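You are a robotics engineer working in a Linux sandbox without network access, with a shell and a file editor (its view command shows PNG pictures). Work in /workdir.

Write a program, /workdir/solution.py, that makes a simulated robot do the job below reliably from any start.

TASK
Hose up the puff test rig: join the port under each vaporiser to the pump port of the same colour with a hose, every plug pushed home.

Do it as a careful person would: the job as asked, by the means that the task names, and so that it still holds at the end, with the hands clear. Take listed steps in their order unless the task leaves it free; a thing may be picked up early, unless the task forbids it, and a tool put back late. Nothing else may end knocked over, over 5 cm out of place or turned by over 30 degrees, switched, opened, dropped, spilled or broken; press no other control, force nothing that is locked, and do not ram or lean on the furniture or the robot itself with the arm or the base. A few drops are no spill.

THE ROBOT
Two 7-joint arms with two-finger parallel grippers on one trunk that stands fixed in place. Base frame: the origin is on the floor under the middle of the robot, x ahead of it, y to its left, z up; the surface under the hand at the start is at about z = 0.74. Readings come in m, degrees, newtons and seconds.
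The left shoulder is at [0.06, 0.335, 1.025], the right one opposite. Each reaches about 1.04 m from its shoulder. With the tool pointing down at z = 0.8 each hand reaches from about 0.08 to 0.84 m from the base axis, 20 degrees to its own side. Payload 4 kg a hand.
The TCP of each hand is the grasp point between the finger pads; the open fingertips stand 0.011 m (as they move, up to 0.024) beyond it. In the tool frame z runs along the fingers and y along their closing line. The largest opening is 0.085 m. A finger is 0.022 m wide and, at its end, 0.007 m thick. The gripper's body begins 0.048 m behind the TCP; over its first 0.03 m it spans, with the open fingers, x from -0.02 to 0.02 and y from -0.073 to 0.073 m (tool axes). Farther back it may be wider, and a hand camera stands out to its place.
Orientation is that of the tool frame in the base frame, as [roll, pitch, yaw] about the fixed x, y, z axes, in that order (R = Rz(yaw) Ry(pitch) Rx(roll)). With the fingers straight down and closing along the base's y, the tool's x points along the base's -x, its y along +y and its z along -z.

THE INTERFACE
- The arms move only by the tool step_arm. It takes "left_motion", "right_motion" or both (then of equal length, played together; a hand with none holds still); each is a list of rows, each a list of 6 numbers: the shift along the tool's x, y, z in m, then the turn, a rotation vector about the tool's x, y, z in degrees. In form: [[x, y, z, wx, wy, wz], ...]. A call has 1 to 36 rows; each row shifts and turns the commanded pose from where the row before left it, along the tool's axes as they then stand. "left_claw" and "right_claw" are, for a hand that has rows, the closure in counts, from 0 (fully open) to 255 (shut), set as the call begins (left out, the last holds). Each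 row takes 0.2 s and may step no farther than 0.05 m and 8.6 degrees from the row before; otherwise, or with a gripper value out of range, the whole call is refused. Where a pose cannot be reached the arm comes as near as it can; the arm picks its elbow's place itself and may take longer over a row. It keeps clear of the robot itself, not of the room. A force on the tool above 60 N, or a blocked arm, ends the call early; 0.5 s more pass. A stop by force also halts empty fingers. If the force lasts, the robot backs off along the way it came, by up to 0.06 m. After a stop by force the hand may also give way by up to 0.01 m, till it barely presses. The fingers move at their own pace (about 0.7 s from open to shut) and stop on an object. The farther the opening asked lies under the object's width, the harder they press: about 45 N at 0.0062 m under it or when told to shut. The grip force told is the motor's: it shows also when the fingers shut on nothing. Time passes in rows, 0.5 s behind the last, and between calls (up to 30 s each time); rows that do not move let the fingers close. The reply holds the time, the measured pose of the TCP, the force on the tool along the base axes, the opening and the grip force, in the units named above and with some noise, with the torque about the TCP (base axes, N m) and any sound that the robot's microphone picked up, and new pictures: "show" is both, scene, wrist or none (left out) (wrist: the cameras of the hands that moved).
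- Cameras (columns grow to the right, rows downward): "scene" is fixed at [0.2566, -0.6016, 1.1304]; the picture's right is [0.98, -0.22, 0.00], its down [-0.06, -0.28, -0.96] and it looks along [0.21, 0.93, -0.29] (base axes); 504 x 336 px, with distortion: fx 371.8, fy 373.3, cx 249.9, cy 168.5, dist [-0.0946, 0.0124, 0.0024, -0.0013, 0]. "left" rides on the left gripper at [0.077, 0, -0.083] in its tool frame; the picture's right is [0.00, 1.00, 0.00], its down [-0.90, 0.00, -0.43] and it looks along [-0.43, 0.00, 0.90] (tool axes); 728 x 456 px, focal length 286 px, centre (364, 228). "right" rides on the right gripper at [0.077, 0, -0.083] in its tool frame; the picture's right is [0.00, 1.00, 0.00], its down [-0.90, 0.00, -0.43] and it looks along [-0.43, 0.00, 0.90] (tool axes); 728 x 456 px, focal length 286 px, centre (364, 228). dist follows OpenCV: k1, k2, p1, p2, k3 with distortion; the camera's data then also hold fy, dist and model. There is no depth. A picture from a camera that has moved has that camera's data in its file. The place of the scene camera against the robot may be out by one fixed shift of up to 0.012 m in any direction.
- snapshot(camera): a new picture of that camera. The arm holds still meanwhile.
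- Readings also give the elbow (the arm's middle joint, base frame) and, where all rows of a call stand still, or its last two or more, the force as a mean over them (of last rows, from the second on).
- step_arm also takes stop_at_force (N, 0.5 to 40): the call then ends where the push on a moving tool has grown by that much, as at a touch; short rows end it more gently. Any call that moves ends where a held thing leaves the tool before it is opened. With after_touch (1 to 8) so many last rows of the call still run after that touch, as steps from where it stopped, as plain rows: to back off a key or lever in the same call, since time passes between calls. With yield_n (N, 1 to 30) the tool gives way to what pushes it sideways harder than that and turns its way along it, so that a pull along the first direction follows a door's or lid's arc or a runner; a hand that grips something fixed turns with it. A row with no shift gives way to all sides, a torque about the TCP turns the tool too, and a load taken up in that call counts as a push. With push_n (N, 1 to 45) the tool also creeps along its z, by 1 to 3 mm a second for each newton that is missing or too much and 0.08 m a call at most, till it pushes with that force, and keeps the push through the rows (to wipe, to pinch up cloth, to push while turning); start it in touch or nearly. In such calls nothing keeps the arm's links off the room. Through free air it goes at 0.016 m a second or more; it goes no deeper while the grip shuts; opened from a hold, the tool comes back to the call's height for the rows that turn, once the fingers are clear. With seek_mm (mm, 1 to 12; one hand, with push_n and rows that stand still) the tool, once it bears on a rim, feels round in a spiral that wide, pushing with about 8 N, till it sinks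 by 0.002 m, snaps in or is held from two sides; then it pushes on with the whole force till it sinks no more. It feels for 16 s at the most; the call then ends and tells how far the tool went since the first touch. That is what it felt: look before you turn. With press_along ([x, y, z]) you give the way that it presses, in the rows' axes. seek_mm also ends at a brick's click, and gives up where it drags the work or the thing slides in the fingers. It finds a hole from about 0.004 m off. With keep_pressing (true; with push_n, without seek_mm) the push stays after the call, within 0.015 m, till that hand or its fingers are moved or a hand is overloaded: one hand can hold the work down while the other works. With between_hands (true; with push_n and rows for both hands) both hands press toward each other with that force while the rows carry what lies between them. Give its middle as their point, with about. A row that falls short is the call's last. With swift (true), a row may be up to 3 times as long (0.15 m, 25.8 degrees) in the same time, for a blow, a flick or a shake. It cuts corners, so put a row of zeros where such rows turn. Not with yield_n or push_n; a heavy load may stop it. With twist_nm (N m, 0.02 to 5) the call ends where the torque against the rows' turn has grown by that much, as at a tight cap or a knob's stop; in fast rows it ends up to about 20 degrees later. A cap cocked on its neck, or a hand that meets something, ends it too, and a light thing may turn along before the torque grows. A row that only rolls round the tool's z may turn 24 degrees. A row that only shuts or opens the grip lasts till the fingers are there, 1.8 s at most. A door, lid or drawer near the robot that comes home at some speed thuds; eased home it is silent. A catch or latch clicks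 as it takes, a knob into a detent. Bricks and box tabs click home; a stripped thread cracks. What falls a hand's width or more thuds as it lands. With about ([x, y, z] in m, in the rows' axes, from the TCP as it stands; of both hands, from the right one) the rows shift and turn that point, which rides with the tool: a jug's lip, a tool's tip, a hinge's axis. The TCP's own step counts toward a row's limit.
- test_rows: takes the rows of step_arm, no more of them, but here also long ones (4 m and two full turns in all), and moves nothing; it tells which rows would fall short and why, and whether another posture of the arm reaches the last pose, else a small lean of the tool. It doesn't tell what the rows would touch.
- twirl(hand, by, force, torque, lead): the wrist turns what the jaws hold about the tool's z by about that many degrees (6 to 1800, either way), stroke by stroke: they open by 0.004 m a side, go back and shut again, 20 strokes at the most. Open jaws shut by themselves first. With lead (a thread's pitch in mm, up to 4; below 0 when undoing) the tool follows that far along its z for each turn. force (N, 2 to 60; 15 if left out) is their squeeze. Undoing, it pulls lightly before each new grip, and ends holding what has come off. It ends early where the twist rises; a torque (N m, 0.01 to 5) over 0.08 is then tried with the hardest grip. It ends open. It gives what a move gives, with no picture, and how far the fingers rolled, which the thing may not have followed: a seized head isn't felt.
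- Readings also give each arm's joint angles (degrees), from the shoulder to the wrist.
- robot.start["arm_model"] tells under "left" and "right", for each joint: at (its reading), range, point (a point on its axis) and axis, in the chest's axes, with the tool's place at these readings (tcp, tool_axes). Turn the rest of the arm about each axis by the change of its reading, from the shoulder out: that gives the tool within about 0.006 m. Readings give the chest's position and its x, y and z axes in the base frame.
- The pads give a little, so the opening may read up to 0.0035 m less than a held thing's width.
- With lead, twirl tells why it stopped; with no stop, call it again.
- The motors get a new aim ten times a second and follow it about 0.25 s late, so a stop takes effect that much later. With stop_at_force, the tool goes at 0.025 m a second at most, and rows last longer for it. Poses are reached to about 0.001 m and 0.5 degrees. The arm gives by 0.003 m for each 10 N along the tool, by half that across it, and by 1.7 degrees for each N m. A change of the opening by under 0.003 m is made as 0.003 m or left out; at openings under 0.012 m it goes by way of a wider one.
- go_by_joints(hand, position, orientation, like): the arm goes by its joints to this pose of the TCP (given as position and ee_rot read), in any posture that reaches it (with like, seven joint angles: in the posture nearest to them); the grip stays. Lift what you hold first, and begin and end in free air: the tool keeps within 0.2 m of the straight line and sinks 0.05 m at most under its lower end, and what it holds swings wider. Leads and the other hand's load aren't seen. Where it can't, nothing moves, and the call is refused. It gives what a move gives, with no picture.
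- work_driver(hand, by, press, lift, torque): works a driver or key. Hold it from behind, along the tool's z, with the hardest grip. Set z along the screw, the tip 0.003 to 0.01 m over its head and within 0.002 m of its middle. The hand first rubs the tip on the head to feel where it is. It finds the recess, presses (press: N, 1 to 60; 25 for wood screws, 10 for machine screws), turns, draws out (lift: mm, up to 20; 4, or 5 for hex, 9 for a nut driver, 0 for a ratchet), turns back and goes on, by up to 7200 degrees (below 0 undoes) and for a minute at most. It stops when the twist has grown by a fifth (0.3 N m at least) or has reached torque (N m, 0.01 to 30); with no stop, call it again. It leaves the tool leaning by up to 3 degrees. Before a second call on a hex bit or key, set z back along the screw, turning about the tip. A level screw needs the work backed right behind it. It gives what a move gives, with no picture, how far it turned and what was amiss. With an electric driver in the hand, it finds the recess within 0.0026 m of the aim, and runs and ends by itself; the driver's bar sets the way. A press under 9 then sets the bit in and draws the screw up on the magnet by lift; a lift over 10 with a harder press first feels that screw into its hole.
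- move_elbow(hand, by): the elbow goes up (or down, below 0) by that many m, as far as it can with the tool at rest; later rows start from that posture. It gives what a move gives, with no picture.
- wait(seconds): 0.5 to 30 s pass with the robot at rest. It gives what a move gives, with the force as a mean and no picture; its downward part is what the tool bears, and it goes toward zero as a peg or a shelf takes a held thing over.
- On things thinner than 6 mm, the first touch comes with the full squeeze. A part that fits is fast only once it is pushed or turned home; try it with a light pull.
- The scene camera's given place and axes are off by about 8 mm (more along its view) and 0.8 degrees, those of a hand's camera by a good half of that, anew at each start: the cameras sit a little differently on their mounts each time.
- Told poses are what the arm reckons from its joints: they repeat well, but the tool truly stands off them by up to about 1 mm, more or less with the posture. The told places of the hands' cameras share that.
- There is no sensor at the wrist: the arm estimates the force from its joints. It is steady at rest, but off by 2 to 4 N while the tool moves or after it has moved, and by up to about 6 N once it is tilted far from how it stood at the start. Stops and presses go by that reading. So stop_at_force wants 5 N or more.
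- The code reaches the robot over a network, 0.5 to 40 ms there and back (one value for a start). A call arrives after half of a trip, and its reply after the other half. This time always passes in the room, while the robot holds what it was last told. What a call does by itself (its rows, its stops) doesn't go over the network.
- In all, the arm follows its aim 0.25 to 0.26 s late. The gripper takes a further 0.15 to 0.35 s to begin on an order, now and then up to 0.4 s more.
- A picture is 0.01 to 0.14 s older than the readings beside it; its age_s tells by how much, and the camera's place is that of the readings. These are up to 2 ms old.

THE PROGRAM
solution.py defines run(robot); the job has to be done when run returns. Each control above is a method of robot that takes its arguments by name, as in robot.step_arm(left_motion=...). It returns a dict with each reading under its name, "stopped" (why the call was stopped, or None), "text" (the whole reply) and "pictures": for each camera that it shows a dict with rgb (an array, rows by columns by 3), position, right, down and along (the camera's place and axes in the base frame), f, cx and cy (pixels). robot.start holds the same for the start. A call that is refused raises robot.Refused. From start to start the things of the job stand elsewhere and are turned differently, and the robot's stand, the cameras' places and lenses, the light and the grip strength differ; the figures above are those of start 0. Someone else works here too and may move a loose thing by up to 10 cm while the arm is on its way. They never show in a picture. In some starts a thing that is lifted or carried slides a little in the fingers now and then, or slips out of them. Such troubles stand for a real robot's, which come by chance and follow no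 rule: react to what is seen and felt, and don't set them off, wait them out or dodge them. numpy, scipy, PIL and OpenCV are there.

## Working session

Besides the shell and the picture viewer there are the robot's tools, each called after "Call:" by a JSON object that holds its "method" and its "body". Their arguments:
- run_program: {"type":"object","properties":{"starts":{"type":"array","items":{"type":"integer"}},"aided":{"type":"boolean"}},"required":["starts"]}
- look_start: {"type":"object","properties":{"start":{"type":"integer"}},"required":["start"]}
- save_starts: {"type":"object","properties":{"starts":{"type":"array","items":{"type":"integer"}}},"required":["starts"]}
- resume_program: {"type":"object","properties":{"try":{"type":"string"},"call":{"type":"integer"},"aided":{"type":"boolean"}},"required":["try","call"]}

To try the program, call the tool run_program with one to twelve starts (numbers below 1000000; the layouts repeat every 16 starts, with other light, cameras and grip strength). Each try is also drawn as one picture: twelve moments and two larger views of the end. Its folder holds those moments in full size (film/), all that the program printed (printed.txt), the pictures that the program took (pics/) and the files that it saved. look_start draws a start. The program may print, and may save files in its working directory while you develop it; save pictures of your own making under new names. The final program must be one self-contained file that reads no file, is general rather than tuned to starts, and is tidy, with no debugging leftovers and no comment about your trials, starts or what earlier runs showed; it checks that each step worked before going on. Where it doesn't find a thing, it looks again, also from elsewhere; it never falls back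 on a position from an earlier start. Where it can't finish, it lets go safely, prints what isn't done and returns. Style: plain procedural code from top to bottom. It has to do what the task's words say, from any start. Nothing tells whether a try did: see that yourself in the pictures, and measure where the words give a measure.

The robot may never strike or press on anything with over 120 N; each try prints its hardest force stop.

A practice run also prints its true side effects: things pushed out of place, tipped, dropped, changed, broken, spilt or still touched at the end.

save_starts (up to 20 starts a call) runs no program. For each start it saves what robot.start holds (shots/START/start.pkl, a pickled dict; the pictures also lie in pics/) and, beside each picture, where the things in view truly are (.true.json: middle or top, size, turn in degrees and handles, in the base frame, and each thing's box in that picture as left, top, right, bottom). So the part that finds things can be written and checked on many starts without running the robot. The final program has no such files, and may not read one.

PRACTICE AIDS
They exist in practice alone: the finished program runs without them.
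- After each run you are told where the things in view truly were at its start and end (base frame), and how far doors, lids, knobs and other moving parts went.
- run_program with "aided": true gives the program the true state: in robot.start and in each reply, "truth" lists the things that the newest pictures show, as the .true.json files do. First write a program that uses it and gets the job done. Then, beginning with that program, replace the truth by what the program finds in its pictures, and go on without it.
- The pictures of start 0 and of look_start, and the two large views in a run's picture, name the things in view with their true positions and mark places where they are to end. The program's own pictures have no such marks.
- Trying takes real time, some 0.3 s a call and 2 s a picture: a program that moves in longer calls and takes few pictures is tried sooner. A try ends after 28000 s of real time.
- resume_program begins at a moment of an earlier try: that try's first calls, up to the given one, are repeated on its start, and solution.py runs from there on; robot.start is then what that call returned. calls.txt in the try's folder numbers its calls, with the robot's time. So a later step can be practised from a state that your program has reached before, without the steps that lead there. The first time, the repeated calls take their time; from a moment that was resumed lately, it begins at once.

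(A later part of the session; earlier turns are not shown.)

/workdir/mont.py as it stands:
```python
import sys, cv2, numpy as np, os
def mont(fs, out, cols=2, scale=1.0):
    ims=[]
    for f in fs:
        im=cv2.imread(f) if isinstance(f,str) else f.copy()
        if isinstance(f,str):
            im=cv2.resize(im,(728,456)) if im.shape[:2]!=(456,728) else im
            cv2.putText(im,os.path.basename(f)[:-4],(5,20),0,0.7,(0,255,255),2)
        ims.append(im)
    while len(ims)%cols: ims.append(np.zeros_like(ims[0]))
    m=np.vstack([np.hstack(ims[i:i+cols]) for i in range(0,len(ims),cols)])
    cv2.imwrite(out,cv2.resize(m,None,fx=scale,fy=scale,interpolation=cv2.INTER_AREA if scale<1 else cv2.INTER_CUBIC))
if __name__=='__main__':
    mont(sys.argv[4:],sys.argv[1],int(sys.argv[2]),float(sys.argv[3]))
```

```bash
cd /workdir && cat job.py
```

```text
from plan import *
EDGE = np.array([-0.011, 0, FINGER - 0.008])

def holds(cell, hand):
    return 0.0115 < cell['now'][hand + '_grip_width'] < 0.0165

def height_of(cell, hand):
    """How far the lowest corner of the fingers is over the table."""
    position, axes = pose_of(cell['now'], hand)
    return position[2] + FINGER * axes[2, 2] - 0.011 * abs(axes[2, 0]) - TABLE

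def rise(cell, hands, height=0.16):
    for _ in range(3):
        if not nudge(cell, {hand: UP * max(0.001, height - height_of(cell, hand)) for hand in hands}, step=0.03, still=0)['stopped']:
            break

def stand_by(cell, busy):
    """Goals that keep a hand with nothing to do out of the other's way."""
    return {hand: (cell['middle'] + [-0.15, side * 0.3, 0.22], (side * 30, 10, 0)) for hand, side in SIDE.items() if hand not in busy}

def push_aside(cell, hand, pose, shift):
    """Sets the shut fingers down beside a plug and pushes it along the table."""
    position, angles = pose
    go(cell, {hand: (position + 0.16 * UP, angles), **stand_by(cell, [hand])}, still=0, **claws([hand], 0))
    go(cell, {hand: (position + 0.06 * UP, angles)}, step=0.03)
    now = go(cell, {hand: pose}, step=0.005, stop_at_force=6)
    over = pose_of(now, hand)[0][2] - position[2]
    dbg('NOTE push aside', hand, (1000 * shift).round(), 'over %.1f' % (1000 * over))
    if over < 0.007:
        nudge(cell, {hand: shift + (0.001 * UP if now['stopped'] else 0)}, step=0.005, still=1, stop_at_force=12)
        nudge(cell, {hand: -0.002 * shift / np.linalg.norm(shift)}, still=0)
    rise(cell, [hand])

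def look_closely(cell, hand, plug):
    """The plug as the hand's camera sees it from just above, or None if it no longer lies there."""
    view = top_view(camera(cell['now']['pictures'][hand], cell['mount'][hand]), cell['boxes'], plug['at'], np.array([0.06, 0.06]))
    seen = fit_plug(view, plug['at'][:2], plug['yaw'])
    turn = (seen['yaw'] - plug['yaw'] + 90) % 180 - 90
    along, across = in_frame(seen['at'][None], plug['at'], plug['yaw'])[0]
    dbg('refit', hand, 'along %.1f across %.1f turn %.1f score %.2f' % (1000 * along, 1000 * across, turn, seen['score']))
    if seen['score'] < 0.45 or abs(along) > 0.007 or abs(across) > 0.005 or abs(turn) > 15:
        return None
    return {**plug, 'at': seen['at'] - (along + 0.0015) / 2 * heading(plug['yaw']), 'yaw': plug['yaw'] + 0.7 * turn}

def pick(cell, plugs):
    """Takes a plug with each of the hands. Gives where each plug's centre sits in the tool, or None with the hands up and empty."""
    go(cell, {**{hand: grasp_pose(plug, 0.16) for hand, plug in plugs.items()}, **stand_by(cell, plugs)}, still=0, **claws(plugs, ASTRIDE))
    go(cell, {hand: grasp_pose(plug, 0.06) for hand, plug in plugs.items()}, step=0.03, show='wrist')
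    seen = {hand: look_closely(cell, hand, plug) for hand, plug in plugs.items()}
    failed = [hand for hand in plugs if seen[hand] is None]
    if not failed:
        go(cell, {hand: grasp_pose(plug, 0.02) for hand, plug in seen.items()}, step=0.005, stop_at_force=8)
        for hand, plug in seen.items():
            go(cell, {hand: grasp_pose(plug, -0.006)}, step=0.004, still=0, stop_at_force=6)
            if height_of(cell, hand) > 0.003:
                failed.append(hand)
                break
    if not failed:
        levels = {hand: TABLE + height_of(cell, hand) - 0.0002 + FLATS / 2 for hand in plugs}
        nudge(cell, {hand: 0.0005 * UP for hand in plugs}, still=0)
        grip(cell, plugs, 0)
        failed = [hand for hand in plugs if not holds(cell, hand)]
    if failed:
        dbg('PICK FAILED', failed)
        cell['awkward'] += [plugs[hand]['at'] for hand in failed]
        grip(cell, plugs, ASTRIDE)
        rise(cell, plugs)
        return None
    poses = {hand: pose_of(cell['now'], hand) for hand in plugs}
    return {hand: axes.T @ ([*seen[hand]['at'][:2], levels[hand]] - position) * [1, 0, 1] for hand, (position, axes) in poses.items()}

def holding_pose(held, centre, yaw):
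    return centre - tool_axes(yaw, LEAN) @ held, (yaw, LEAN, 0)

def centre_of(cell, hand, held):
    position, axes = pose_of(cell['now'], hand)
    return position + axes @ held

def carry(cell, held, places, **options):
    """Takes the held plugs to their places, each a centre and a yaw; tells whether all are still held."""
    go(cell, {hand: holding_pose(held[hand], *place) for hand, place in places.items()}, **{'step': 0.025, 'still': 0, **options})
    return all(holds(cell, hand) for hand in places)

def put_down(cell, places):
    """Lays the plugs that are still held on the table, and lifts the hands clear."""
    busy = [hand for hand in places if cell['now'][hand + '_grip_width'] > 0.003]
    idle = [hand for hand in places if hand not in busy]
    dbg('PUT DOWN', busy)
    if idle:
        grip(cell, idle, ASTRIDE)
        rise(cell, idle)
        go(cell, stand_by(cell, [hand for hand in SIDE if hand not in idle]), still=0)
    if busy:
        far = max(np.linalg.norm((pose_of(cell['now'], hand)[0] - places[hand]['at'])[:2]) for hand in busy) > 0.03
        for height in (0.09, 0.03) if far else (0.03,):
            if far and height > 0.05:
                rise(cell, busy, height)
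            go(cell, {hand: grasp_pose(places[hand], height) for hand in busy}, step=0.025, still=0)
        for hand in busy:
            go(cell, {hand: grasp_pose(places[hand], 0.002)}, step=0.005, still=0, stop_at_force=6)
        grip(cell, busy, ASTRIDE)
        rise(cell, busy)

def draw_out(cell, held, plugs):
    """Lifts a hose by both ends and draws it toward the robot, from under the hoses that are already plugged in."""
    middle = (plugs['left']['at'] + plugs['right']['at']) / 2
    if not carry(cell, held, {hand: (plug['at'] + 0.025 * UP + 0.012 * (middle - plug['at']), plug['yaw']) for hand, plug in plugs.items()}, step=0.01):
        return False
    middle[0] = min(middle[0], cell['middle'][0] - (0.21 if cell['filled'] else 0.1))
    return carry(cell, held, {hand: (middle + [0, side * 0.21, 0.032], side * 90) for hand, side in SIDE.items()}, step=0.015, still=2)

def one_hose(cell, held):
    """A gentle pull tells whether the two hands hold the two ends of one hose."""
    now = nudge(cell, {hand: np.array([0, side * 0.025, 0]) for hand, side in SIDE.items()}, step=0.004, still=0, stop_at_force=6)
    dbg('span', round(np.linalg.norm(centre_of(cell, 'left', held['left']) - centre_of(cell, 'right', held['right'])), 4))
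    return bool(now['stopped'])

def before_port(cell, hand, port, gap, over=0.0):
    """The place of a plug whose tip stands that far off a port."""
    row = cell['rows'][hand]
    return row['ports'][port] - (gap + TIP + BODY / 2) * heading(row['yaw']) + over * UP, row['yaw']

def depth_in(cell, hand, port, held):
    centre, yaw = before_port(cell, hand, port, 0)
    return (centre_of(cell, hand, held) - centre) @ heading(yaw)

def press(cell, hand, point, force, twist=False, **options):
    """Pushes a plug straight ahead while the hand gives way to the sides, with small twists if asked; tells whether it snapped in."""
    along = pose_of(cell['now'], hand)[1].T @ heading(cell['rows'][hand]['yaw'])
    turns = [0, 0, 0] + [3, 3, -3, -3, -3, -3, 3, 3] * (2 if twist else 0)
    now = play(cell, {hand: [np.r_[0, 0, 0, turn * along] for turn in turns]}, push_n=force, press_along=along.tolist(), about=point.tolist(), **(options or {'yield_n': 3}))
    return 'snap' in now['text']

def start_plug(cell, hand, port, held):
    """Sets the tip of a held plug into the bore, feeling for it if need be; tells whether it went in."""
    for attempt in range(3):
        if not carry(cell, {hand: held}, {hand: before_port(cell, hand, port, 0.004)}, still=2):
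            return False
        carry(cell, {hand: held}, {hand: before_port(cell, hand, port, -0.012)}, step=0.003, stop_at_force=8)
        snapped = False
        if attempt and holds(cell, hand) and depth_in(cell, hand, port, held) < 0.002:
            snapped = press(cell, hand, held, 9, seek_mm=3 * attempt + 1)
        if holds(cell, hand):
            snapped = press(cell, hand, held, 14, yield_n=1) or snapped
        depth = depth_in(cell, hand, port, held)
        dbg('START', hand, attempt, 'depth %.1f' % (1000 * depth), 'off', (1000 * (centre_of(cell, hand, held) - cell['rows'][hand]['ports'][port])[1:]).round(1))
        snapped = press(cell, hand, held, 2) or snapped
        if snapped or not holds(cell, hand):
            cell['filled'][hand, port] = 'home' if snapped else 'short'
            return snapped
        if depth > 0.0035:
            return True
    return False

def push_home(cell, hand, port, held):
    """Pushes a plug that is held in its bore harder and harder, till it snaps in or slides in the fingers."""
    variant = cell['variant'] = (cell.get('variant', 0) + 1) % 3
    dbg('NOTE', 'ABC'[variant])
    snapped = False
    for force in (20, 24, 28, 31, 34) if variant < 2 else ():
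        snapped = press(cell, hand, held - [0, 0, 0.003], force, twist=True) if variant == 0 else press(cell, hand, held, force, twist=True, yield_n=30)
        dbg('PUSH', hand, force, 'depth %.1f' % (1000 * depth_in(cell, hand, port, held)), snapped, 'lean %.0f' % angles_of(hand, pose_of(cell['now'], hand)[1])[1])
        if snapped or not holds(cell, hand) or depth_in(cell, hand, port, held) > TIP + 0.003:
            break
    cell['filled'][hand, port] = 'home' if press(cell, hand, held, 2) or snapped else 'short'

def shove_pose(cell, hand, port, over=0.0):
    row = cell['rows'][hand]
    return row['ports'][port] - (BODY + TIP + 0.001) * heading(row['yaw']) + over * UP - tool_axes(row['yaw'], 2) @ EDGE, (row['yaw'], 2, 0)

def shove_home(cell, hand, port):
    """Pushes a plug that stands in its bore home by its rear face, with a finger on each side of the hose."""
    go(cell, {hand: shove_pose(cell, hand, port)}, step=0.005, stop_at_force=12)
    grip(cell, [hand], 0.009)
    if not nudge(cell, {hand: (TIP + 0.007) * heading(cell['rows'][hand]['yaw'])}, step=0.003, still=0, stop_at_force=6)['stopped']:
        del cell['filled'][hand, port]
    else:
        for force in (20, 24, 28, 32, 38, 44):
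            snapped = press(cell, hand, EDGE, force, twist=True)
            dbg('PUSH shove', hand, force, 'depth %.1f' % (1000 * (depth_in(cell, hand, port, EDGE) + BODY / 2)), snapped)
            if snapped:
                break
        if press(cell, hand, EDGE, 2) or snapped:
            cell['filled'][hand, port] = 'home'
    grip(cell, [hand], ASTRIDE + 0.002)

def plug_in(cell, held, job):
    """Brings the held plugs to their ports and pushes them home; tells whether they went in."""
    def places(gap, over):
        return {hand: before_port(cell, hand, job[hand], gap, over) for hand in held}
    if not (carry(cell, held, places(0.05, 0.06)) and carry(cell, held, places(0.014, 0.03)) and carry(cell, held, places(0.008, 0), step=0.01, still=2, show='wrist')):
        return False
    for hand in held:
        true_plug(cell, hand, held[hand])
    if not all(start_plug(cell, hand, job[hand], held[hand]) for hand in held):
        for hand in held:
            if (hand, job[hand]) in cell['filled']:
                grip(cell, [hand], ASTRIDE + 0.002)
        nudge(cell, {hand: -0.02 * AHEAD for hand in held}, step=0.005, still=0)
        return False
    for hand in held:
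        if (hand, job[hand]) not in cell['filled']:
            push_home(cell, hand, job[hand], held[hand])
    grip(cell, held, ASTRIDE + 0.002)
    for hand in held:
        if cell['filled'][hand, job[hand]] == 'short':
            shove_home(cell, hand, job[hand])
    nudge(cell, {hand: [-0.004, 0, 0.04] for hand in held}, step=0.02, show='wrist')
    rise(cell, held)
    return True

def lay_back(cell, scene, plugs, job):
    """Puts held plugs back where they lay, or within the hose's reach if its other end is in a port."""
    if any(port in cell['filled'] for port in job.items()):
        plugs = {hand: free_place(cell, scene, hand, plug, cell['rows'][hand]['ports'][job[hand]] + [-0.17, SIDE[hand] * 0.03, 0]) for hand, plug in plugs.items()}
    put_down(cell, plugs)

def fit_hose(cell, scene, plugs, job):
    """Takes a loose hose by both ends and plugs it in."""
    held = pick(cell, plugs)
    if held is None:
        return
    ready = draw_out(cell, held, plugs)
    if ready and not one_hose(cell, held):
        cell['strangers'].append([plug['at'] for plug in plugs.values()])
        ready = False
    if ready:
        ready = carry(cell, held, {hand: (centre_of(cell, hand, held[hand]) + [0, -side * 0.025, 0.06], side * 90) for hand, side in SIDE.items()})
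    if not (ready and plug_in(cell, held, job)):
        lay_back(cell, scene, plugs, job)

def fit_end(cell, scene, hand, plug, job):
    """Takes the loose end of a hose whose other end is in its port, and plugs it in."""
    held = pick(cell, {hand: plug})
    if held and not (carry(cell, held, {hand: (plug['at'] + 0.09 * UP, plug['yaw'])}, step=0.015) and plug_in(cell, held, job)):
        lay_back(cell, scene, {hand: plug}, job)

def draw_end(cell, scene, hand, plug):
    """Takes one end of a hose out to the front corner on that hand's side, which draws the hose straight and away from the rig."""
    dbg('NOTE draw end', hand)
    if pick(cell, {hand: plug}):
        put_down(cell, {hand: free_place(cell, scene, hand, plug, cell['middle'] + [-0.225, SIDE[hand] * 0.255, 0])})

def push_again(cell, hand, port):
    go(cell, {hand: shove_pose(cell, hand, port, 0.1), **stand_by(cell, [hand])}, still=0, **claws([hand], ASTRIDE + 0.002))
    go(cell, {hand: shove_pose(cell, hand, port, 0.03)}, step=0.025)
    shove_home(cell, hand, port)
    rise(cell, [hand])

def out_of_line(cell, hand, plug):
    """How far a plug is from lying on its hand's side with the tip outward; under 1 it lies well enough."""
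    return max(hue_gap(plug['yaw'], SIDE[hand] * 90) / 70, (0.25 - SIDE[hand] * (plug['at'][1] - cell['middle'][1])) / 0.25)

def choices(cell, scene, jobs):
    """All that could be done next, each as a cost, the spot that it concerns, and the step with its arguments."""
    unstarted = [job for job in jobs if not any(port in cell['filled'] for port in job.items())]
    halves = [(hand, job) for job in jobs if job not in unstarted for hand in SIDE if (hand, job[hand]) not in cell['filled']]
    for (hand, port), state in cell['filled'].items():
        if state == 'short':
            yield 0.05, cell['rows'][hand]['ports'][port], push_again, (hand, port)
    singles = [plug for plug in scene['plugs'] if plug['hose'] is None]
    groups = scene['hoses'] if unstarted else []
    if halves or unstarted:
        groups = groups + [{halves[0][0] if halves else 'left' if plug['at'][1] > cell['middle'][1] else 'right': plug} for plug in singles]
    for plugs in groups:
        cost = 0.1 + 0.01 * np.mean([cell['middle'][0] - plug['at'][0] for plug in plugs.values()]) + (0.2 if len(plugs) == 1 else 0)
        litter = {hand: litter_around(scene, plug, plug['at']) for hand, plug in plugs.items()}
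        free = {hand: plug for hand, plug in plugs.items() if graspable(cell, litter[hand], hand, plug)}
        if len(free) == 2 and max(out_of_line(cell, *end) for end in free.items()) < 1 and plugs['left']['at'][1] - plugs['right']['at'][1] > 0.33:
            yield cost, plugs['left']['at'], fit_hose, (scene, plugs, unstarted[0])
        for hand, plug in plugs.items():
            if hand not in free:
                effort, pose, shift = plan_push(cell, scene, litter[hand], hand, plug)
                if pose:
                    yield cost + max(0, effort - 0.1), plug['at'], push_aside, (hand, pose, shift)
            elif len(plugs) == 1 and halves:
                yield cost + 0.1 * abs(len(singles) - len(halves)), plug['at'], fit_end, (scene, hand, plug, halves[0][1])
            else:
                yield cost + 0.13 - 0.02 * min(out_of_line(cell, hand, plug), 2), plug['at'], draw_end, (scene, hand, plug)

def next_step(cell, scene, jobs):
    """Does the cheapest thing that can be done; what has been tried at a spot costs more each time. Tells whether there was any."""
    ranked = []
    for cost, spot, step, arguments in choices(cell, scene, jobs):
        tries = sum(step is earlier and near(spot, [place], 0.012) for earlier, place in cell['tried'])
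        if tries < 4:
            ranked.append((cost + 0.06 * tries, spot, step, arguments))
    if ranked:
        cost, spot, step, arguments = min(ranked, key=lambda choice: choice[0])
        dbg('option', step.__name__, round(cost, 3), (1000 * spot[:2]).round())
        cell['tried'].append((step, spot))
        step(cell, *arguments)
    return bool(ranked)

def true_plug(cell, h, held):
    now = cell['now']; T = now.get('truth') or []; T = T['things'] if isinstance(T, dict) else T
    p = centre_of(cell, h, held); T = [t for t in T if t['name'] == 'hose plug']
    if T:
        t = min(T, key=lambda t: np.linalg.norm(p - t['centre'])); dbg('INHAND', h, (1000 * (t['centre'] - p - [0.0015, 0, 0])).round(1), t['tilt'], now[h + '_grip_width'])

def run(robot): dev_run(main, robot)
def main(robot):
    cell = {'robot': robot, 'now': robot.start, 'filled': {}, 'awkward': [], 'strangers': [], 'tried': []}
    ready_posture(cell); rows = find_rig(cell); survey_rig(cell, rows)
    jobs = [{'left': i, 'right': int(hue_gap(cell['rows']['right']['hues'], hue).argmin())} for i, hue in enumerate(cell['rows']['left']['hues'])]
    jobs.sort(key=lambda job: job['left'] - job['right'])
    for _ in range(24):
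        if not next_step(cell, look_over(cell), jobs):
            break
    print(list(cell['filled'].values()).count('home'), 'home')
```

```bash
cd /workdir && cat brief.py pushes.py ml.py show.sh; python3 brief.py 015 x | cut -c1-400
```

```text
import sys,re,glob
for d in sorted(glob.glob('runs/%s*'%sys.argv[1])):
    out=[]; L=open(d+'/dbg.txt').read().split('\n')
    for l in L:
        w=l.split()
        if not w: continue
        if w[0]=='option': out.append('\n   '+w[1].replace('fit_hose','FIT'))
        elif w[0]=='plugs':
            n=w.index('pairs')-1; pr=re.findall(r'\((\d+), (\d+), (\d+)\)',l); mx=max([int(p[2]) for p in pr]+[0])
            if n!=2*len(pr) or mx>15: out.append('<%d plugs %d pairs max %d>'%(n,len(pr),mx))
        elif w[0]=='START':
            if w[2]!='0' or float(w[4])<4.5: out.append('S%s%s:%s'%(w[1][0],w[2],w[4]))
        elif w[0]=='PUSH':
            if w[1]=='shove': out.append('shove%s%s:%s%s'%(w[2][0],w[3],w[5],'!' if w[6]=='True' else ''))
            elif w[5]=='True' or w[2]=='34': out.append('%s%s:%s%s(%s)'%(w[1][0],w[2],w[4],'!' if w[5]=='True' else '',w[7]))
        elif w[0]=='INHAND':
            v=[float(x) for x in re.findall(r'-?\d+\.\d*',l)[:3]]; t=int(w[-2])
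            if max(map(abs,v))>1.8 or abs(t-90)>2: out.append('[%s]'%l[7:])
        elif w[0]=='span':
            if not 0.433<float(w[1])<0.443: out.append(l)
        elif w[0] in('PICK','PUT','NOTE','REFUSED'): out.append('{'+l.replace('NOTE ','')+'}')
        elif 'held thing' in l or '60 N' in l or 'block' in l or 'thud' in l or 'short of' in l: out.append('{'+' '.join(w[:3])+' '+l[-28:]+'}')
    s=' '.join(out)
    print(d[5:], s if len(sys.argv)>2 else s.replace('\n   ','|'))
import sys,re,glob,numpy as np
for d in sorted(glob.glob('runs/%s*'%sys.argv[1])):
    L=open(d+'/dbg.txt').read().split('\n'); P=None; pend=None
    for i,l in enumerate(L):
        if l.startswith('plugs'):
            Q=np.array([[float(x) for x in m] for m in re.findall(r'(-?\d+),(-?\d+),(-?\d+)\(',l)])
            if pend is not None:
                spot,sh,over,F=pend; a=P[np.linalg.norm(P[:,:2]-spot,axis=1).argmin()]; b=Q[np.linalg.norm(Q[:,:2]-spot-sh*0.7,axis=1).argmin()]
                print(d[9:],a,sh,'got',b-a,over,F); pend=None
            P=Q
        if l.startswith('option push'): spot=np.array([float(x) for x in re.findall(r'-?\d+\.',l[l.index('['):])])
        if l.startswith('NOTE push'): pend=(spot,np.array([float(x) for x in re.findall(r'-?\d+\.',l)[:2]]),l.split()[-1],' '.join(L[i+1].split()[10:14])+L[i+1][-12:])
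import sys,pickle,cv2
from mont import mont
run=sys.argv[1]; log=pickle.load(open(f'runs/{run}/log.pkl','rb'))
ims=[]
for a in sys.argv[4:]:
    i=int(a[:-1]); cam={'l':'left','r':'right','s':'scene'}[a[-1]]
    im=cv2.resize(log[i-1][1]['pictures'][cam]['rgb'][...,::-1].copy(),(728,456))
    cv2.putText(im,a+' '+log[i-1][0],(5,20),0,0.7,(0,255,255),2); ims.append(im)
mont(ims,'v/a.png',int(sys.argv[2]),float(sys.argv[3]))
#!/bin/bash
# condensed log of one run
grep -E "^(plugs|option|PICK|PUT|span|START|PUSH|INHAND|REFUSED|survey|NOTE)|held thing|slide .* row|blocked|60 N|thud" runs/$1/dbg.txt | grep -v "^option.*\[\]$" | cut -c1-${2:-150}
015_start1 
   push_aside {push aside left [-56.  11.   0.] over -0.6} 
   push_aside {push aside left [-21.   0.   0.] over 3.8} 
   push_aside {push aside left [-13.  -2.   0.] over 3.7} 
   push_aside {push aside right [-37.   3.   0.] over -0.4} 
   FIT {B} l28:13.7!(18) {C} shover20:11.5! 
   FIT {A} l28:13.3!(22) {B} r24:13.0!(19) 
   push_aside {push aside right [-43.  14.   0.] over -0.7} 
   FIT {C} {A} r20:13.0!(19) shovel20:7.1 shovel24:7.8 shovel28:10.9! 
   FIT {B} l28:16.2!(18) {C} shover20:11.9! 
   push_aside {push aside left [-53.  -7.   0.] over -0.3} 
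   FIT {A} l24:14.9!(22) {B} r20:13.1!(19)
015_start14 
   push_aside {push aside right [-33.  -2.   0.] over -0.4} 
   FIT {B} l28:14.5!(18) {C} shover20:8.6 shover24:13.0! 
   FIT [right [-2.  -0.7 -1.2] 90 0.0148] Sl0:-0.5 Sl1:4.8 {A} l28:12.9!(25) {B} r20:14.3!(20) 
   FIT [right [-2.2 -0.7 -0.8] 90 0.0148] {C} {A} r20:14.4!(19) shovel20:9.5 shovel24:12.4! 
   FIT [right [-2.9 -0.7 -0.6] 90 0.0148] {B} l31:14.7!(18) {C} shover20:7.9 shover24:12.7! 
   draw_end {draw end right} {PUT DOWN ['right']} 
   push_aside {push aside left [-65.  48.   0.] over 37.2} 
   draw_end {draw end right} {PUT DOWN ['right']} 
   push_aside {push aside left [-64.  49.   0.] over 36.5} 
   draw_end {draw end right} {PUT DOWN ['right']} 
   push_aside {push aside left [-65.  49.   0.] over 37.1} 
   draw_end {draw end right} {PUT DOWN ['right']} 
   push_aside {push aside left [-60.  48.   0.] over 37.5} 
   draw_end {draw end right} {PUT DOWN ['right']}
015_start2 <10 plugs 5 pairs max 45> 
   FIT {B} l31:15.7!(18) {C} shover20:10.3 shover24:13.7! 
   FIT {A} l28:15.2!(26) {B} r20:14.4!(19) 
   FIT Sl0:3.5 {C} {A} r24:14.3!(22) shovel20:5.2 shovel24:6.2 shovel28:8.7 shovel32:11.8! 
   FIT Sl0:3.9 {B} l34:12.6(18) {C} shovel20:10.3 shovel24:12.5! shover20:9.3 shover24:11.7 shover28:13.5! 
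   draw_end {draw end left} {PUT DOWN ['left']} 
   push_aside {push aside right [-49. -36.   0.] over 31.0} 
   push_aside {push aside right [-50. -35.   0.] over 30.1} 
   draw_end {draw end left} {PUT DOWN ['left']} 
   push_aside {push aside right [-49. -36.   0.] over 31.3} 
   draw_end {draw end left} {PUT DOWN ['left']} 
   push_aside {push aside right [-52. -39.   0.] over 31.0} 
   draw_end {draw end left} {PUT DOWN ['left']} 
   draw_end {draw end left} {PUT DOWN ['left']}
015_start3 
   push_aside {push aside left [-33.  -0.   0.] over 0.2} 
   push_aside {push aside left [-24.  -6.   0.] over -0.4} 
   push_aside {push aside left [-16.  -6.   0.] over 0.3} 
   FIT [left [-2.1  2.1 -1.4] 90 0.0153] Sl0:4.2 {B} l34:6.2(17) {C} shover20:7.2 shover24:8.6 shover28:12.3! <9 plugs 4 pairs max 5> 
   push_aside {push aside right [-85.   0.   0.] over -0.2} <9 plugs 4 pairs max 8> 
   FIT [left [-1.7  1.3 -0.5] 93 0.0153] [right [-0.3 -1.1 -0.9] 93 0.0148] Sl0:1.7 Sl1:8.4 {A} l28:16.8!(25) {B} r20:13.4!(18) <7 plugs 3 pairs max 5> 
   push_aside {push aside right [-62.  45.   0.] over 0.0} <7 plugs 3 pairs max 7> 
   FIT [left [-1.6  1.9 -1.5] 90 0.0153] [right [ 0.4 -1.9 -0.7] 90 0.0148] Sl0:2.6 Sl1:2.5 Sl2:2.8 {PUT DOWN ['left', 'right']} <7 plugs 3 pairs max 9> 
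   FIT {PICK FAILED ['right']} <7 plugs 3 pairs max 9> 
   push_aside {push aside right [17.  1.  0.] over 4.0} <7 plugs 3 pairs max 11> 
   FIT Sl0:2.3 Sl1:2.4 Sl2:2.4 {PUT DOWN ['left', 'right']} <7 plugs 3 pairs max 12> 
   push_aside {push aside left [-26. -13.   0.] over 0.8} <7 plugs 3 pairs max 11> 
   push_aside {push aside left [-40. -34.   0.] over -0.2} <7 plugs 3 pairs max 16> 
   FIT span 0.432 [left [2.  1.4 3.9] 66 0.0127] [right [-0.5 -1.5  2.1] 75 0.0144] Sl0:0.4 Sl1:3.5 Sr0:2.8 Sr1:5.1 {C} {A} r28:14.8!(30) shovel20:36.1 shovel24:35.7 shovel28:36.7 shovel32:36.8 shovel38:37.8 {272 press l t hand): the arm was blocked} shovel44:37.6 <6 plugs 2 pairs max 4> 
   push_again shovel20:36.0 shovel24:35.8 shovel28:35.8 shovel32:36.1 shovel38:36.8 {288 press l t hand): the arm was blocked} shovel44:37.5 <6 plugs 2 pairs max 4> 
   push_again shovel20:36.0 shovel24:36.0 shovel28:36.2 shovel32:36.4 shovel38:37.2 {303 press l t hand): the arm was blocked} shovel44:37.5 <6 plugs 2 pairs max 4> 
   FIT {PICK FAILED ['right']} <6 plugs 2 pairs max 4> 
   push_aside {push aside right [17.  3.  0.] over 4.2} <6 plugs 2 pairs max 8> 
   FIT [right [ 0.4 -1.9 -0.7] 90 0.0148] Sl0:1.6 Sl1:8.5 {B} l31:15.9!(18) {C} shover20:8.2 shover24:12.1! <4 plugs 1 pairs max 4> 
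   push_again shovel20:35.9 shovel24:36.0 shovel28:36.4 shovel32:36.8 shovel38:37.8 {377 press l t hand): the arm was blocked} shovel44:37.7 <4 plugs 1 pairs max 4> 
   FIT Sl0:0.7 Sl1:6.1 {A} l28:15.4!(26) {B} r20:12.3!(18) <2 plugs 0 pairs max 0> 
   push_again shovel20:36.1 shovel24:36.1 shovel28:36.3 shovel32:37.1 shovel38:37.7 {428 press l t hand): the arm was blocked} shovel44:37.6 <2 plugs 0 pairs max 0> 
   push_aside {push aside left [-19.  32.   0.] over -0.7} {['stops so far: ar: 6, the hardest at 60 N']} {port empty left 1} <2 plugs 0 pairs max 0> 
   fit_end {PICK FAILED ['left']}
015_start4 
   push_aside {push aside right [-41.  -2.   0.] over -0.0} 
   push_aside {push aside left [-25.   0.   0.] over -0.1} 
   push_aside {push aside right [-24.   7.   0.] over 0.4} 
   push_aside {push aside right [-15.   7.   0.] over -0.1} 
   FIT {B} l28:15.1!(17) {C} shover20:9.1 shover24:13.1! 
   FIT {A} l20:12.5!(17) {B} r24:13.5!(19) 
   push_aside {push aside left [-67. -15.   0.] over 2.6} 
   FIT span 0.4326 {C} {A} r24:14.5!(19) shovel20:8.9 shovel24:12.3! 
   FIT span 0.4292 [left [-1.2 -0.1  0.1] 84 0.0149] Sl0:2.1 Sl1:2.2 Sl2:2.3 {PUT DOWN ['left', 'right']} 
   FIT span 0.428 [left [-2.2 -0.2 -1.4] 90 0.0149] {B} l28:15.1!(17) {C} shover20:9.0 shover24:11.0 shover28:13.6! 
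   FIT {A} l24:13.2!(18) {B} r20:13.6!(19)
015_start5 
   push_aside {push aside left [-33.   3.   0.] over 30.4} 
   FIT [left [-2.3 -1.3 -0.7] 90 0.0152] {B} l31:14.3!(18) {C} shover20:9.2 shover24:12.5! 
   FIT [left [-2.  -0.9 -1.3] 90 0.0152] {A} l24:12.2!(22) {B} r24:13.6!(19) 
   FIT [left [-2.1 -0.8 -0.6] 90 0.0147] {C} {A} r24:13.7!(28) shovel20:8.3 shovel24:11.5! 
   push_aside {push aside right [-33.   3.   0.] over 0.2} 
   FIT {B} l28:12.7!(18) {C} shover20:8.3 shover24:12.8! 
   push_aside {push aside left [-76.   9.   0.] over 30.0} 
   push_aside {push aside left [-76.   9.   0.] over 36.1} 
   draw_end {draw end right} {PUT DOWN ['right']} 
   draw_end {draw end right} {PUT DOWN ['right']} 
   draw_end {draw end right} {PUT DOWN ['right']} 
   draw_end {draw end right} {PUT DOWN ['right']} 
   draw_end {draw end right} {PUT DOWN ['right']}
```

```bash
cd /workdir && python3 pushes.py 015; ls runs/015_start3 runs/015_start3/film
```

```text
start1 [627. 339.  79.] [-56.  11.] got [-55.  -5.  33.] -0.6 F -0.5 1.0 2.3 0.0 t 34.2 
start1 [587. 265.  89.] [-21.   0.] got [-17.  -1.   9.] 3.8 F -0.3 -0.3 -0.7 0.0 t 48.6 
start1 [570. 264.  98.] [-13.  -2.] got [-9. -1.  5.] 3.7 F -1.9 -0.3 1.5 0.0 t 62.4 
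start1 [ 593. -168.  -95.] [-37.   3.] got [-32.   6. -12.] -0.4 F 0.0 -0.6 -0.6 0.0 t 77.2 
start1 [ 561. -162. -108.] [-43.  14.] got [-40.  14. -14.] -0.7 F 0.0 -0.7 -0.20.0 t 244.5 
start1 [561. 263.  97.] [-53.  -7.] got [-52. -15.  29.] -0.3 F -2.8 -0.5 0.80.0 t 417.9 
start14 [ 596. -178.  -86.] [-33.  -2.] got [-33.   3. -17.] -0.4 F 1.8 0.3 0.3 0.0 t 34.9 
start14 [578. 103.  53.] [-65.  48.] got [0. 0. 0.] 37.2 F 1.2 -0.1 -0.40.0 t 401.0 
start14 [578. 103.  53.] [-64.  49.] got [0. 0. 1.] 36.5 F -1.0 -0.5 -1.10.0 t 438.3 
start14 [579. 104.  53.] [-65.  49.] got [0. 0. 0.] 37.1 F 1.7 -1.5 -0.40.0 t 475.8 
start14 [579. 104.  52.] [-60.  48.] got [0. 0. 0.] 37.5 F 0.3 -2.0 -0.20.0 t 513.0 
start2 [567. -65. -54.] [-49. -36.] got [ 0.  0. -1.] 31.0 F 0.2 -0.4 -1.00.0 t 414.5 
start2 [567. -65. -55.] [-50. -35.] got [-1.  0.  2.] 30.1 F -0.5 0.2 -2.30.0 t 426.9 
start2 [567. -65. -54.] [-49. -36.] got [-1.  0.  2.] 31.3 F 0.9 0.3 -1.20.0 t 463.1 
start2 [567. -65. -54.] [-52. -39.] got [ 0. -1.  1.] 31.0 F -0.2 -0.2 -1.40.0 t 499.2 
start3 [597. 224.  91.] [-33.  -0.] got [-29.  -1.  12.] 0.2 F 1.9 0.2 1.9 0.0 t 36.4 
start3 [568. 223. 103.] [-24.  -6.] got [-18.  -4.   7.] -0.4 F 0.7 1.3 0.5 0.0 t 51.2 
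start3 [550. 219. 110.] [-16.  -6.] got [-11.  -3.   5.] 0.3 F 0.0 0.5 -1.1 0.0 t 65.9 
start3 [ 601. -207.  -90.] [-85.   0.] got [-76.  22. -36.] -0.2 F 2.1 0.7 0.30.0 t 186.2 
start3 [ 525. -185. -126.] [-62.  45.] got [-61.  44. -24.] 0.0 F -0.3 -0.4 0.60.0 t 278.5 
start3 [ 399. -205.  -88.] [17.  1.] got [16.  2.  9.] 4.0 F -0.5 -0.7 0.80.0 t 383.3 
start3 [540. 222. 116.] [-26. -13.] got [-15.  -6.  14.] 0.8 F 1.6 1.2 1.00.0 t 461.1 
start3 [525. 216. 130.] [-40. -34.] got [-34. -28.  17.] -0.2 F 1.3 1.0 0.30.0 t 478.0 
start3 [ 414. -203.  -79.] [17.  3.] got [15.  2.  5.] 4.2 F 0.0 -1.0 -1.00.0 t 736.8 
start3 [509.  81.  31.] [-19.  32.] got [-25.  24.  24.] -0.7 F 5.6 -2.2 1.0.0 t 1031.7 
start4 [ 601. -175.  -88.] [-41.  -2.] got [-41.   6. -17.] -0.0 F 1.0 -0.4 0.8 0.0 t 32.8 
start4 [586. 258.  89.] [-25.   0.] got [-23.  -2.  14.] -0.1 F 1.0 -0.9 -0.5 0.0 t 47.5 
start4 [ 560. -169. -107.] [-24.   7.] got [-22.   7.  -8.] 0.4 F 0.1 -1.9 1.9 0.0 t 62.1 
start4 [ 538. -162. -115.] [-15.   7.] got [-13.   5.  -6.] -0.1 F 0.9 -0.4 0.7 0.0 t 76.7 
start4 [563. 256. 103.] [-67. -15.] got [-69. -26.  31.] 2.6 F 2.7 -0.6 1.10.0 t 241.3 
start5 [601. 336.  84.] [-33.   3.] got [ 0.  0. -1.] 30.4 F -1.2 0.7 1.4 0.0 t 35.7 
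start5 [554. -96. -95.] [-33.   3.] got [-27.   7. -15.] 0.2 F 0.5 2.7 -0.70.0 t 283.7 
start5 [601. 336.  83.] [-76.   9.] got [0. 0. 0.] 30.0 F -3.0 -1.2 -0.40.0 t 380.1 
start5 [601. 336.  83.] [-76.   9.] got [0. 0. 0.] 36.1 F -0.9 -0.8 0.10.0 t 390.7 
runs/015_start3:
calls.txt
dbg.txt
film
film.png
log.pkl
pics
printed.txt
solution.py

runs/015_start3/film:
00_0s.png
01_34s.png
02_77s.png
03_114s.png
04_165s.png
05_232s.png
06_366s.png
07_505s.png
08_667s.png
09_795s.png
10_932s.png
11_1048s.png
```

```bash
cd /workdir && for s in 14 2 5; do echo == $s; grep -E "look_over l|^plugs|^option|NOTE push" runs/015_start$s/dbg.txt | cut -c1-230 | head -24; done
```

```text
== 14
11 look_over l 0.5351 0.099 0.9698 | -179.9 -7.7 -179.9 F 1.59 -1.04 -0.53 w 0.0201 t 23.5 
plugs 395,183,91(0.87) 437,241,89(0.86) 528,164,77(0.88) 577,254,92(0.85) 604,140,72(0.87) 434,-193,-89(0.82) 538,-264,-90(0.86) 398,-253,-89(0.87) 476,-277,-106(0.85) 596,-178,-86(0.75) pairs [(4, 8, 5), (3, 9, 4), (2, 6, 4), (1,
option push_aside 0.101 [ 596. -178.]
NOTE push aside right [-33.  -2.   0.] over -0.4
18 look_over l 0.5354 0.1004 0.9705 | 179.9 -8.0 -179.8 F 0.5 -0.2 -0.25 w 0.0201 t 40.4 
plugs 395,183,90(0.86) 437,241,89(0.86) 528,164,77(0.87) 604,140,71(0.86) 577,254,90(0.84) 434,-193,-89(0.83) 539,-264,-90(0.86) 398,-253,-89(0.86) 476,-276,-106(0.85) 563,-175,-103(0.85) pairs [(4, 9, 5), (3, 8, 5), (2, 6, 4), (1
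option fit_hose 0.101 [577. 254.]
56 look_over l 0.535 0.0993 0.9702 | 180.0 -8.1 179.8 F 1.19 -1.79 0.48 w 0.0217 t 125.5 
plugs 395,182,91(0.88) 437,241,89(0.86) 528,163,77(0.87) 587,135,60(0.87) 434,-192,-89(0.82) 399,-252,-89(0.85) 539,-263,-87(0.85) 477,-276,-106(0.85) pairs [(3, 7, 8), (2, 6, 6), (1, 4, 4), (0, 5, 4)]
option fit_hose 0.101 [528. 163.]
92 look_over l 0.5348 0.0999 0.9697 | 179.9 -7.9 179.7 F 1.25 0.1 -0.74 w 0.0194 t 200.8 
plugs 395,183,91(0.87) 437,242,89(0.85) 587,135,61(0.76) 434,-192,-88(0.85) 398,-253,-89(0.85) 477,-276,-106(0.84) pairs [(2, 5, 8), (1, 3, 4), (0, 4, 4)]
option fit_hose 0.102 [437. 242.]
128 look_over l 0.5351 0.0994 0.9701 | 179.7 -8.0 -179.8 F 2.04 -1.02 -0.71 w 0.0186 t 274.8 
plugs 395,182,90(0.87) 587,135,61(0.76) 399,-253,-89(0.84) 477,-276,-107(0.85) pairs [(1, 3, 13), (0, 2, 4)]
option fit_hose 0.102 [395. 182.]
167 look_over l 0.535 0.0998 0.9699 | 179.9 -7.8 179.7 F 1.63 0.12 -0.32 w 0.0217 t 362.4 
plugs 587,135,60(0.75) 477,-275,-106(0.86) pairs [(0, 1, 8)]
option draw_end 0.226 [ 477. -275.]
180 look_over l 0.5349 0.0999 0.97 | -180.0 -7.8 180.0 F 1.1 0.79 -0.28 w 0.0217 t 391.5 
plugs 578,103,53(0.89) 415,-288,-89(0.83) pairs [(0, 1, 11)]
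option push_aside 0.177 [578. 103.]
NOTE push aside left [-65.  48.   0.] over 37.2
185 look_over l 0.5359 0.0993 0.9699 | 179.8 -8.3 179.9 F 1.01 -0.25 0.47 w 0.0201 t 404.1 
== 2
11 look_over l 0.5339 0.1986 0.9703 | -180.0 -7.9 180.0 F -0.04 -1.87 0.68 w 0.0201 t 22.2 
plugs 442,267,90(0.89) 453,335,92(0.88) 385,257,91(0.91) 560,341,91(0.85) 509,235,109(0.88) 476,-98,-87(0.87) 382,-177,-91(0.87) 563,-90,-97(0.85) 449,-167,-89(0.85) 621,-166,-98(0.83) pairs [(4, 9, 45), (3, 7, 4), (2, 6, 4), (1, 
option fit_hose 0.101 [560. 341.]
50 look_over l 0.5344 0.1989 0.9701 | -179.9 -8.0 -180.0 F -0.17 -0.99 1.14 w 0.0216 t 108.4 
plugs 453,335,92(0.88) 442,267,90(0.90) 385,257,90(0.90) 488,227,79(0.89) 382,-177,-91(0.87) 449,-166,-89(0.87) 476,-98,-86(0.87) 624,-170,-65(0.85) pairs [(3, 7, 4), (2, 4, 5), (1, 5, 4), (0, 6, 4)]
option fit_hose 0.102 [453. 335.]
82 look_over l 0.5342 0.1997 0.9699 | -179.7 -8.0 179.9 F 0.56 -0.78 1.26 w 0.0216 t 177.3 
plugs 442,267,91(0.89) 384,256,90(0.88) 488,226,80(0.89) 624,-170,-64(0.85) 382,-177,-92(0.87) 450,-166,-89(0.87) pairs [(2, 3, 5), (1, 4, 5), (0, 5, 4)]
option fit_hose 0.102 [442. 267.]
121 look_over l 0.5343 0.1993 0.9698 | 179.9 -7.8 -179.7 F -0.5 -1.63 0.5 w 0.0192 t 263.5 
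plugs 385,257,90(0.91) 488,226,80(0.89) 382,-177,-91(0.89) 624,-170,-65(0.86) pairs [(1, 3, 6), (0, 2, 4)]
option fit_hose 0.103 [385. 257.]
169 look_over l 0.5338 0.1986 0.9702 | 179.9 -7.9 179.9 F 0.44 -1.95 1.61 w 0.0195 t 378.1 
plugs 488,226,81(0.88) 624,-170,-65(0.84) pairs [(0, 1, 7)]
option draw_end 0.223 [488. 226.]
182 look_over l 0.534 0.199 0.9687 | 179.8 -7.9 179.9 F 1.02 -1.5 0.72 w 0.0204 t 405.0 
plugs 415,325,90(0.88) 567,-65,-54(0.61) pairs [(0, 1, 10)]
option push_aside 0.157 [567. -65.]
NOTE push aside right [-49. -36.   0.] over 31.0
187 look_over l 0.5338 0.1996 0.9696 | -179.8 -8.2 -179.8 F 1.05 -1.06 0.79 w 0.0204 t 417.4 
plugs 415,325,88(0.89) 567,-65,-55(0.59) pairs [(0, 1, 9)]
option push_aside 0.217 [567. -65.]
NOTE push aside right [-50. -35.   0.] over 30.1
192 look_over l 0.5342 0.1993 0.9695 | 180.0 -7.8 -179.9 F 0.81 -1.47 1.18 w 0.0204 t 429.8 
== 5
11 look_over l 0.5349 0.2496 0.9701 | 179.8 -8.1 179.9 F -0.15 0.64 0.98 w 0.02 t 27.3 
plugs 471,328,92(0.87) 374,321,93(0.88) 431,304,91(0.88) 550,395,84(0.85) 601,336,84(0.86) 482,-105,-88(0.84) 388,-112,-88(0.86) 505,-37,-95(0.85) 554,-96,-96(0.83) 439,-129,-89(0.84) pairs [(4, 8, 4), (3, 7, 4), (2, 9, 4), (1, 6,
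option push_aside 0.101 [601. 336.]
NOTE push aside left [-33.   3.   0.] over 30.4
16 look_over l 0.5358 0.25 0.9701 | -179.9 -8.0 -179.9 F -0.12 -0.07 1.38 w 0.02 t 37.8 
plugs 431,304,91(0.87) 374,321,92(0.89) 470,329,91(0.87) 601,336,83(0.85) 550,395,83(0.84) 482,-105,-88(0.86) 387,-112,-89(0.86) 505,-37,-95(0.85) 554,-95,-96(0.84) 439,-129,-89(0.84) pairs [(4, 7, 4), (3, 8, 4), (2, 5, 4), (1, 6,
option fit_hose 0.101 [550. 395.]
55 look_over l 0.5353 0.2496 0.9694 | 179.9 -7.8 179.8 F 0.87 0.5 0.75 w 0.0216 t 125.5 
plugs 374,321,93(0.89) 471,328,91(0.87) 431,304,90(0.88) 601,336,84(0.85) 482,-105,-88(0.83) 388,-113,-88(0.86) 440,-130,-89(0.83) 554,-96,-96(0.84) pairs [(3, 7, 3), (2, 6, 4), (1, 4, 5), (0, 5, 4)]
option fit_hose 0.102 [471. 328.]
87 look_over l 0.5354 0.2499 0.9691 | -179.8 -7.8 179.9 F -1.08 -0.14 0.29 w 0.0196 t 194.8 
plugs 374,321,92(0.88) 431,305,91(0.88) 601,336,83(0.85) 388,-112,-88(0.85) 440,-129,-88(0.84) 554,-95,-95(0.84) pairs [(2, 5, 4), (1, 4, 3), (0, 3, 4)]
option fit_hose 0.102 [431. 305.]
124 look_over l 0.5348 0.2496 0.9698 | 179.9 -7.8 179.8 F -1.15 -0.19 0.5 w 0.0191 t 273.0 
plugs 373,321,92(0.88) 601,336,83(0.85) 554,-96,-95(0.83) 388,-112,-89(0.87) pairs [(1, 2, 4), (0, 3, 4)]
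option push_aside 0.101 [554. -96.]
NOTE push aside right [-33.   3.   0.] over 0.2
131 look_over l 0.535 0.2496 0.9695 | 180.0 -8.2 -179.9 F -0.71 -0.92 0.27 w 0.0191 t 288.3 
plugs 374,322,92(0.88) 601,336,85(0.86) 388,-112,-89(0.85) 527,-89,-110(0.83) pairs [(1, 3, 4), (0, 2, 5)]
option fit_hose 0.103 [374. 322.]
169 look_over l 0.5359 0.2493 0.9699 | 179.9 -7.9 -179.8 F -0.51 -0.17 0.72 w 0.0189 t 370.8 
plugs 601,336,83(0.83) 527,-88,-110(0.83) pairs [(0, 1, 6)]
option push_aside 0.161 [601. 336.]
NOTE push aside left [-76.   9.   0.] over 30.0
```

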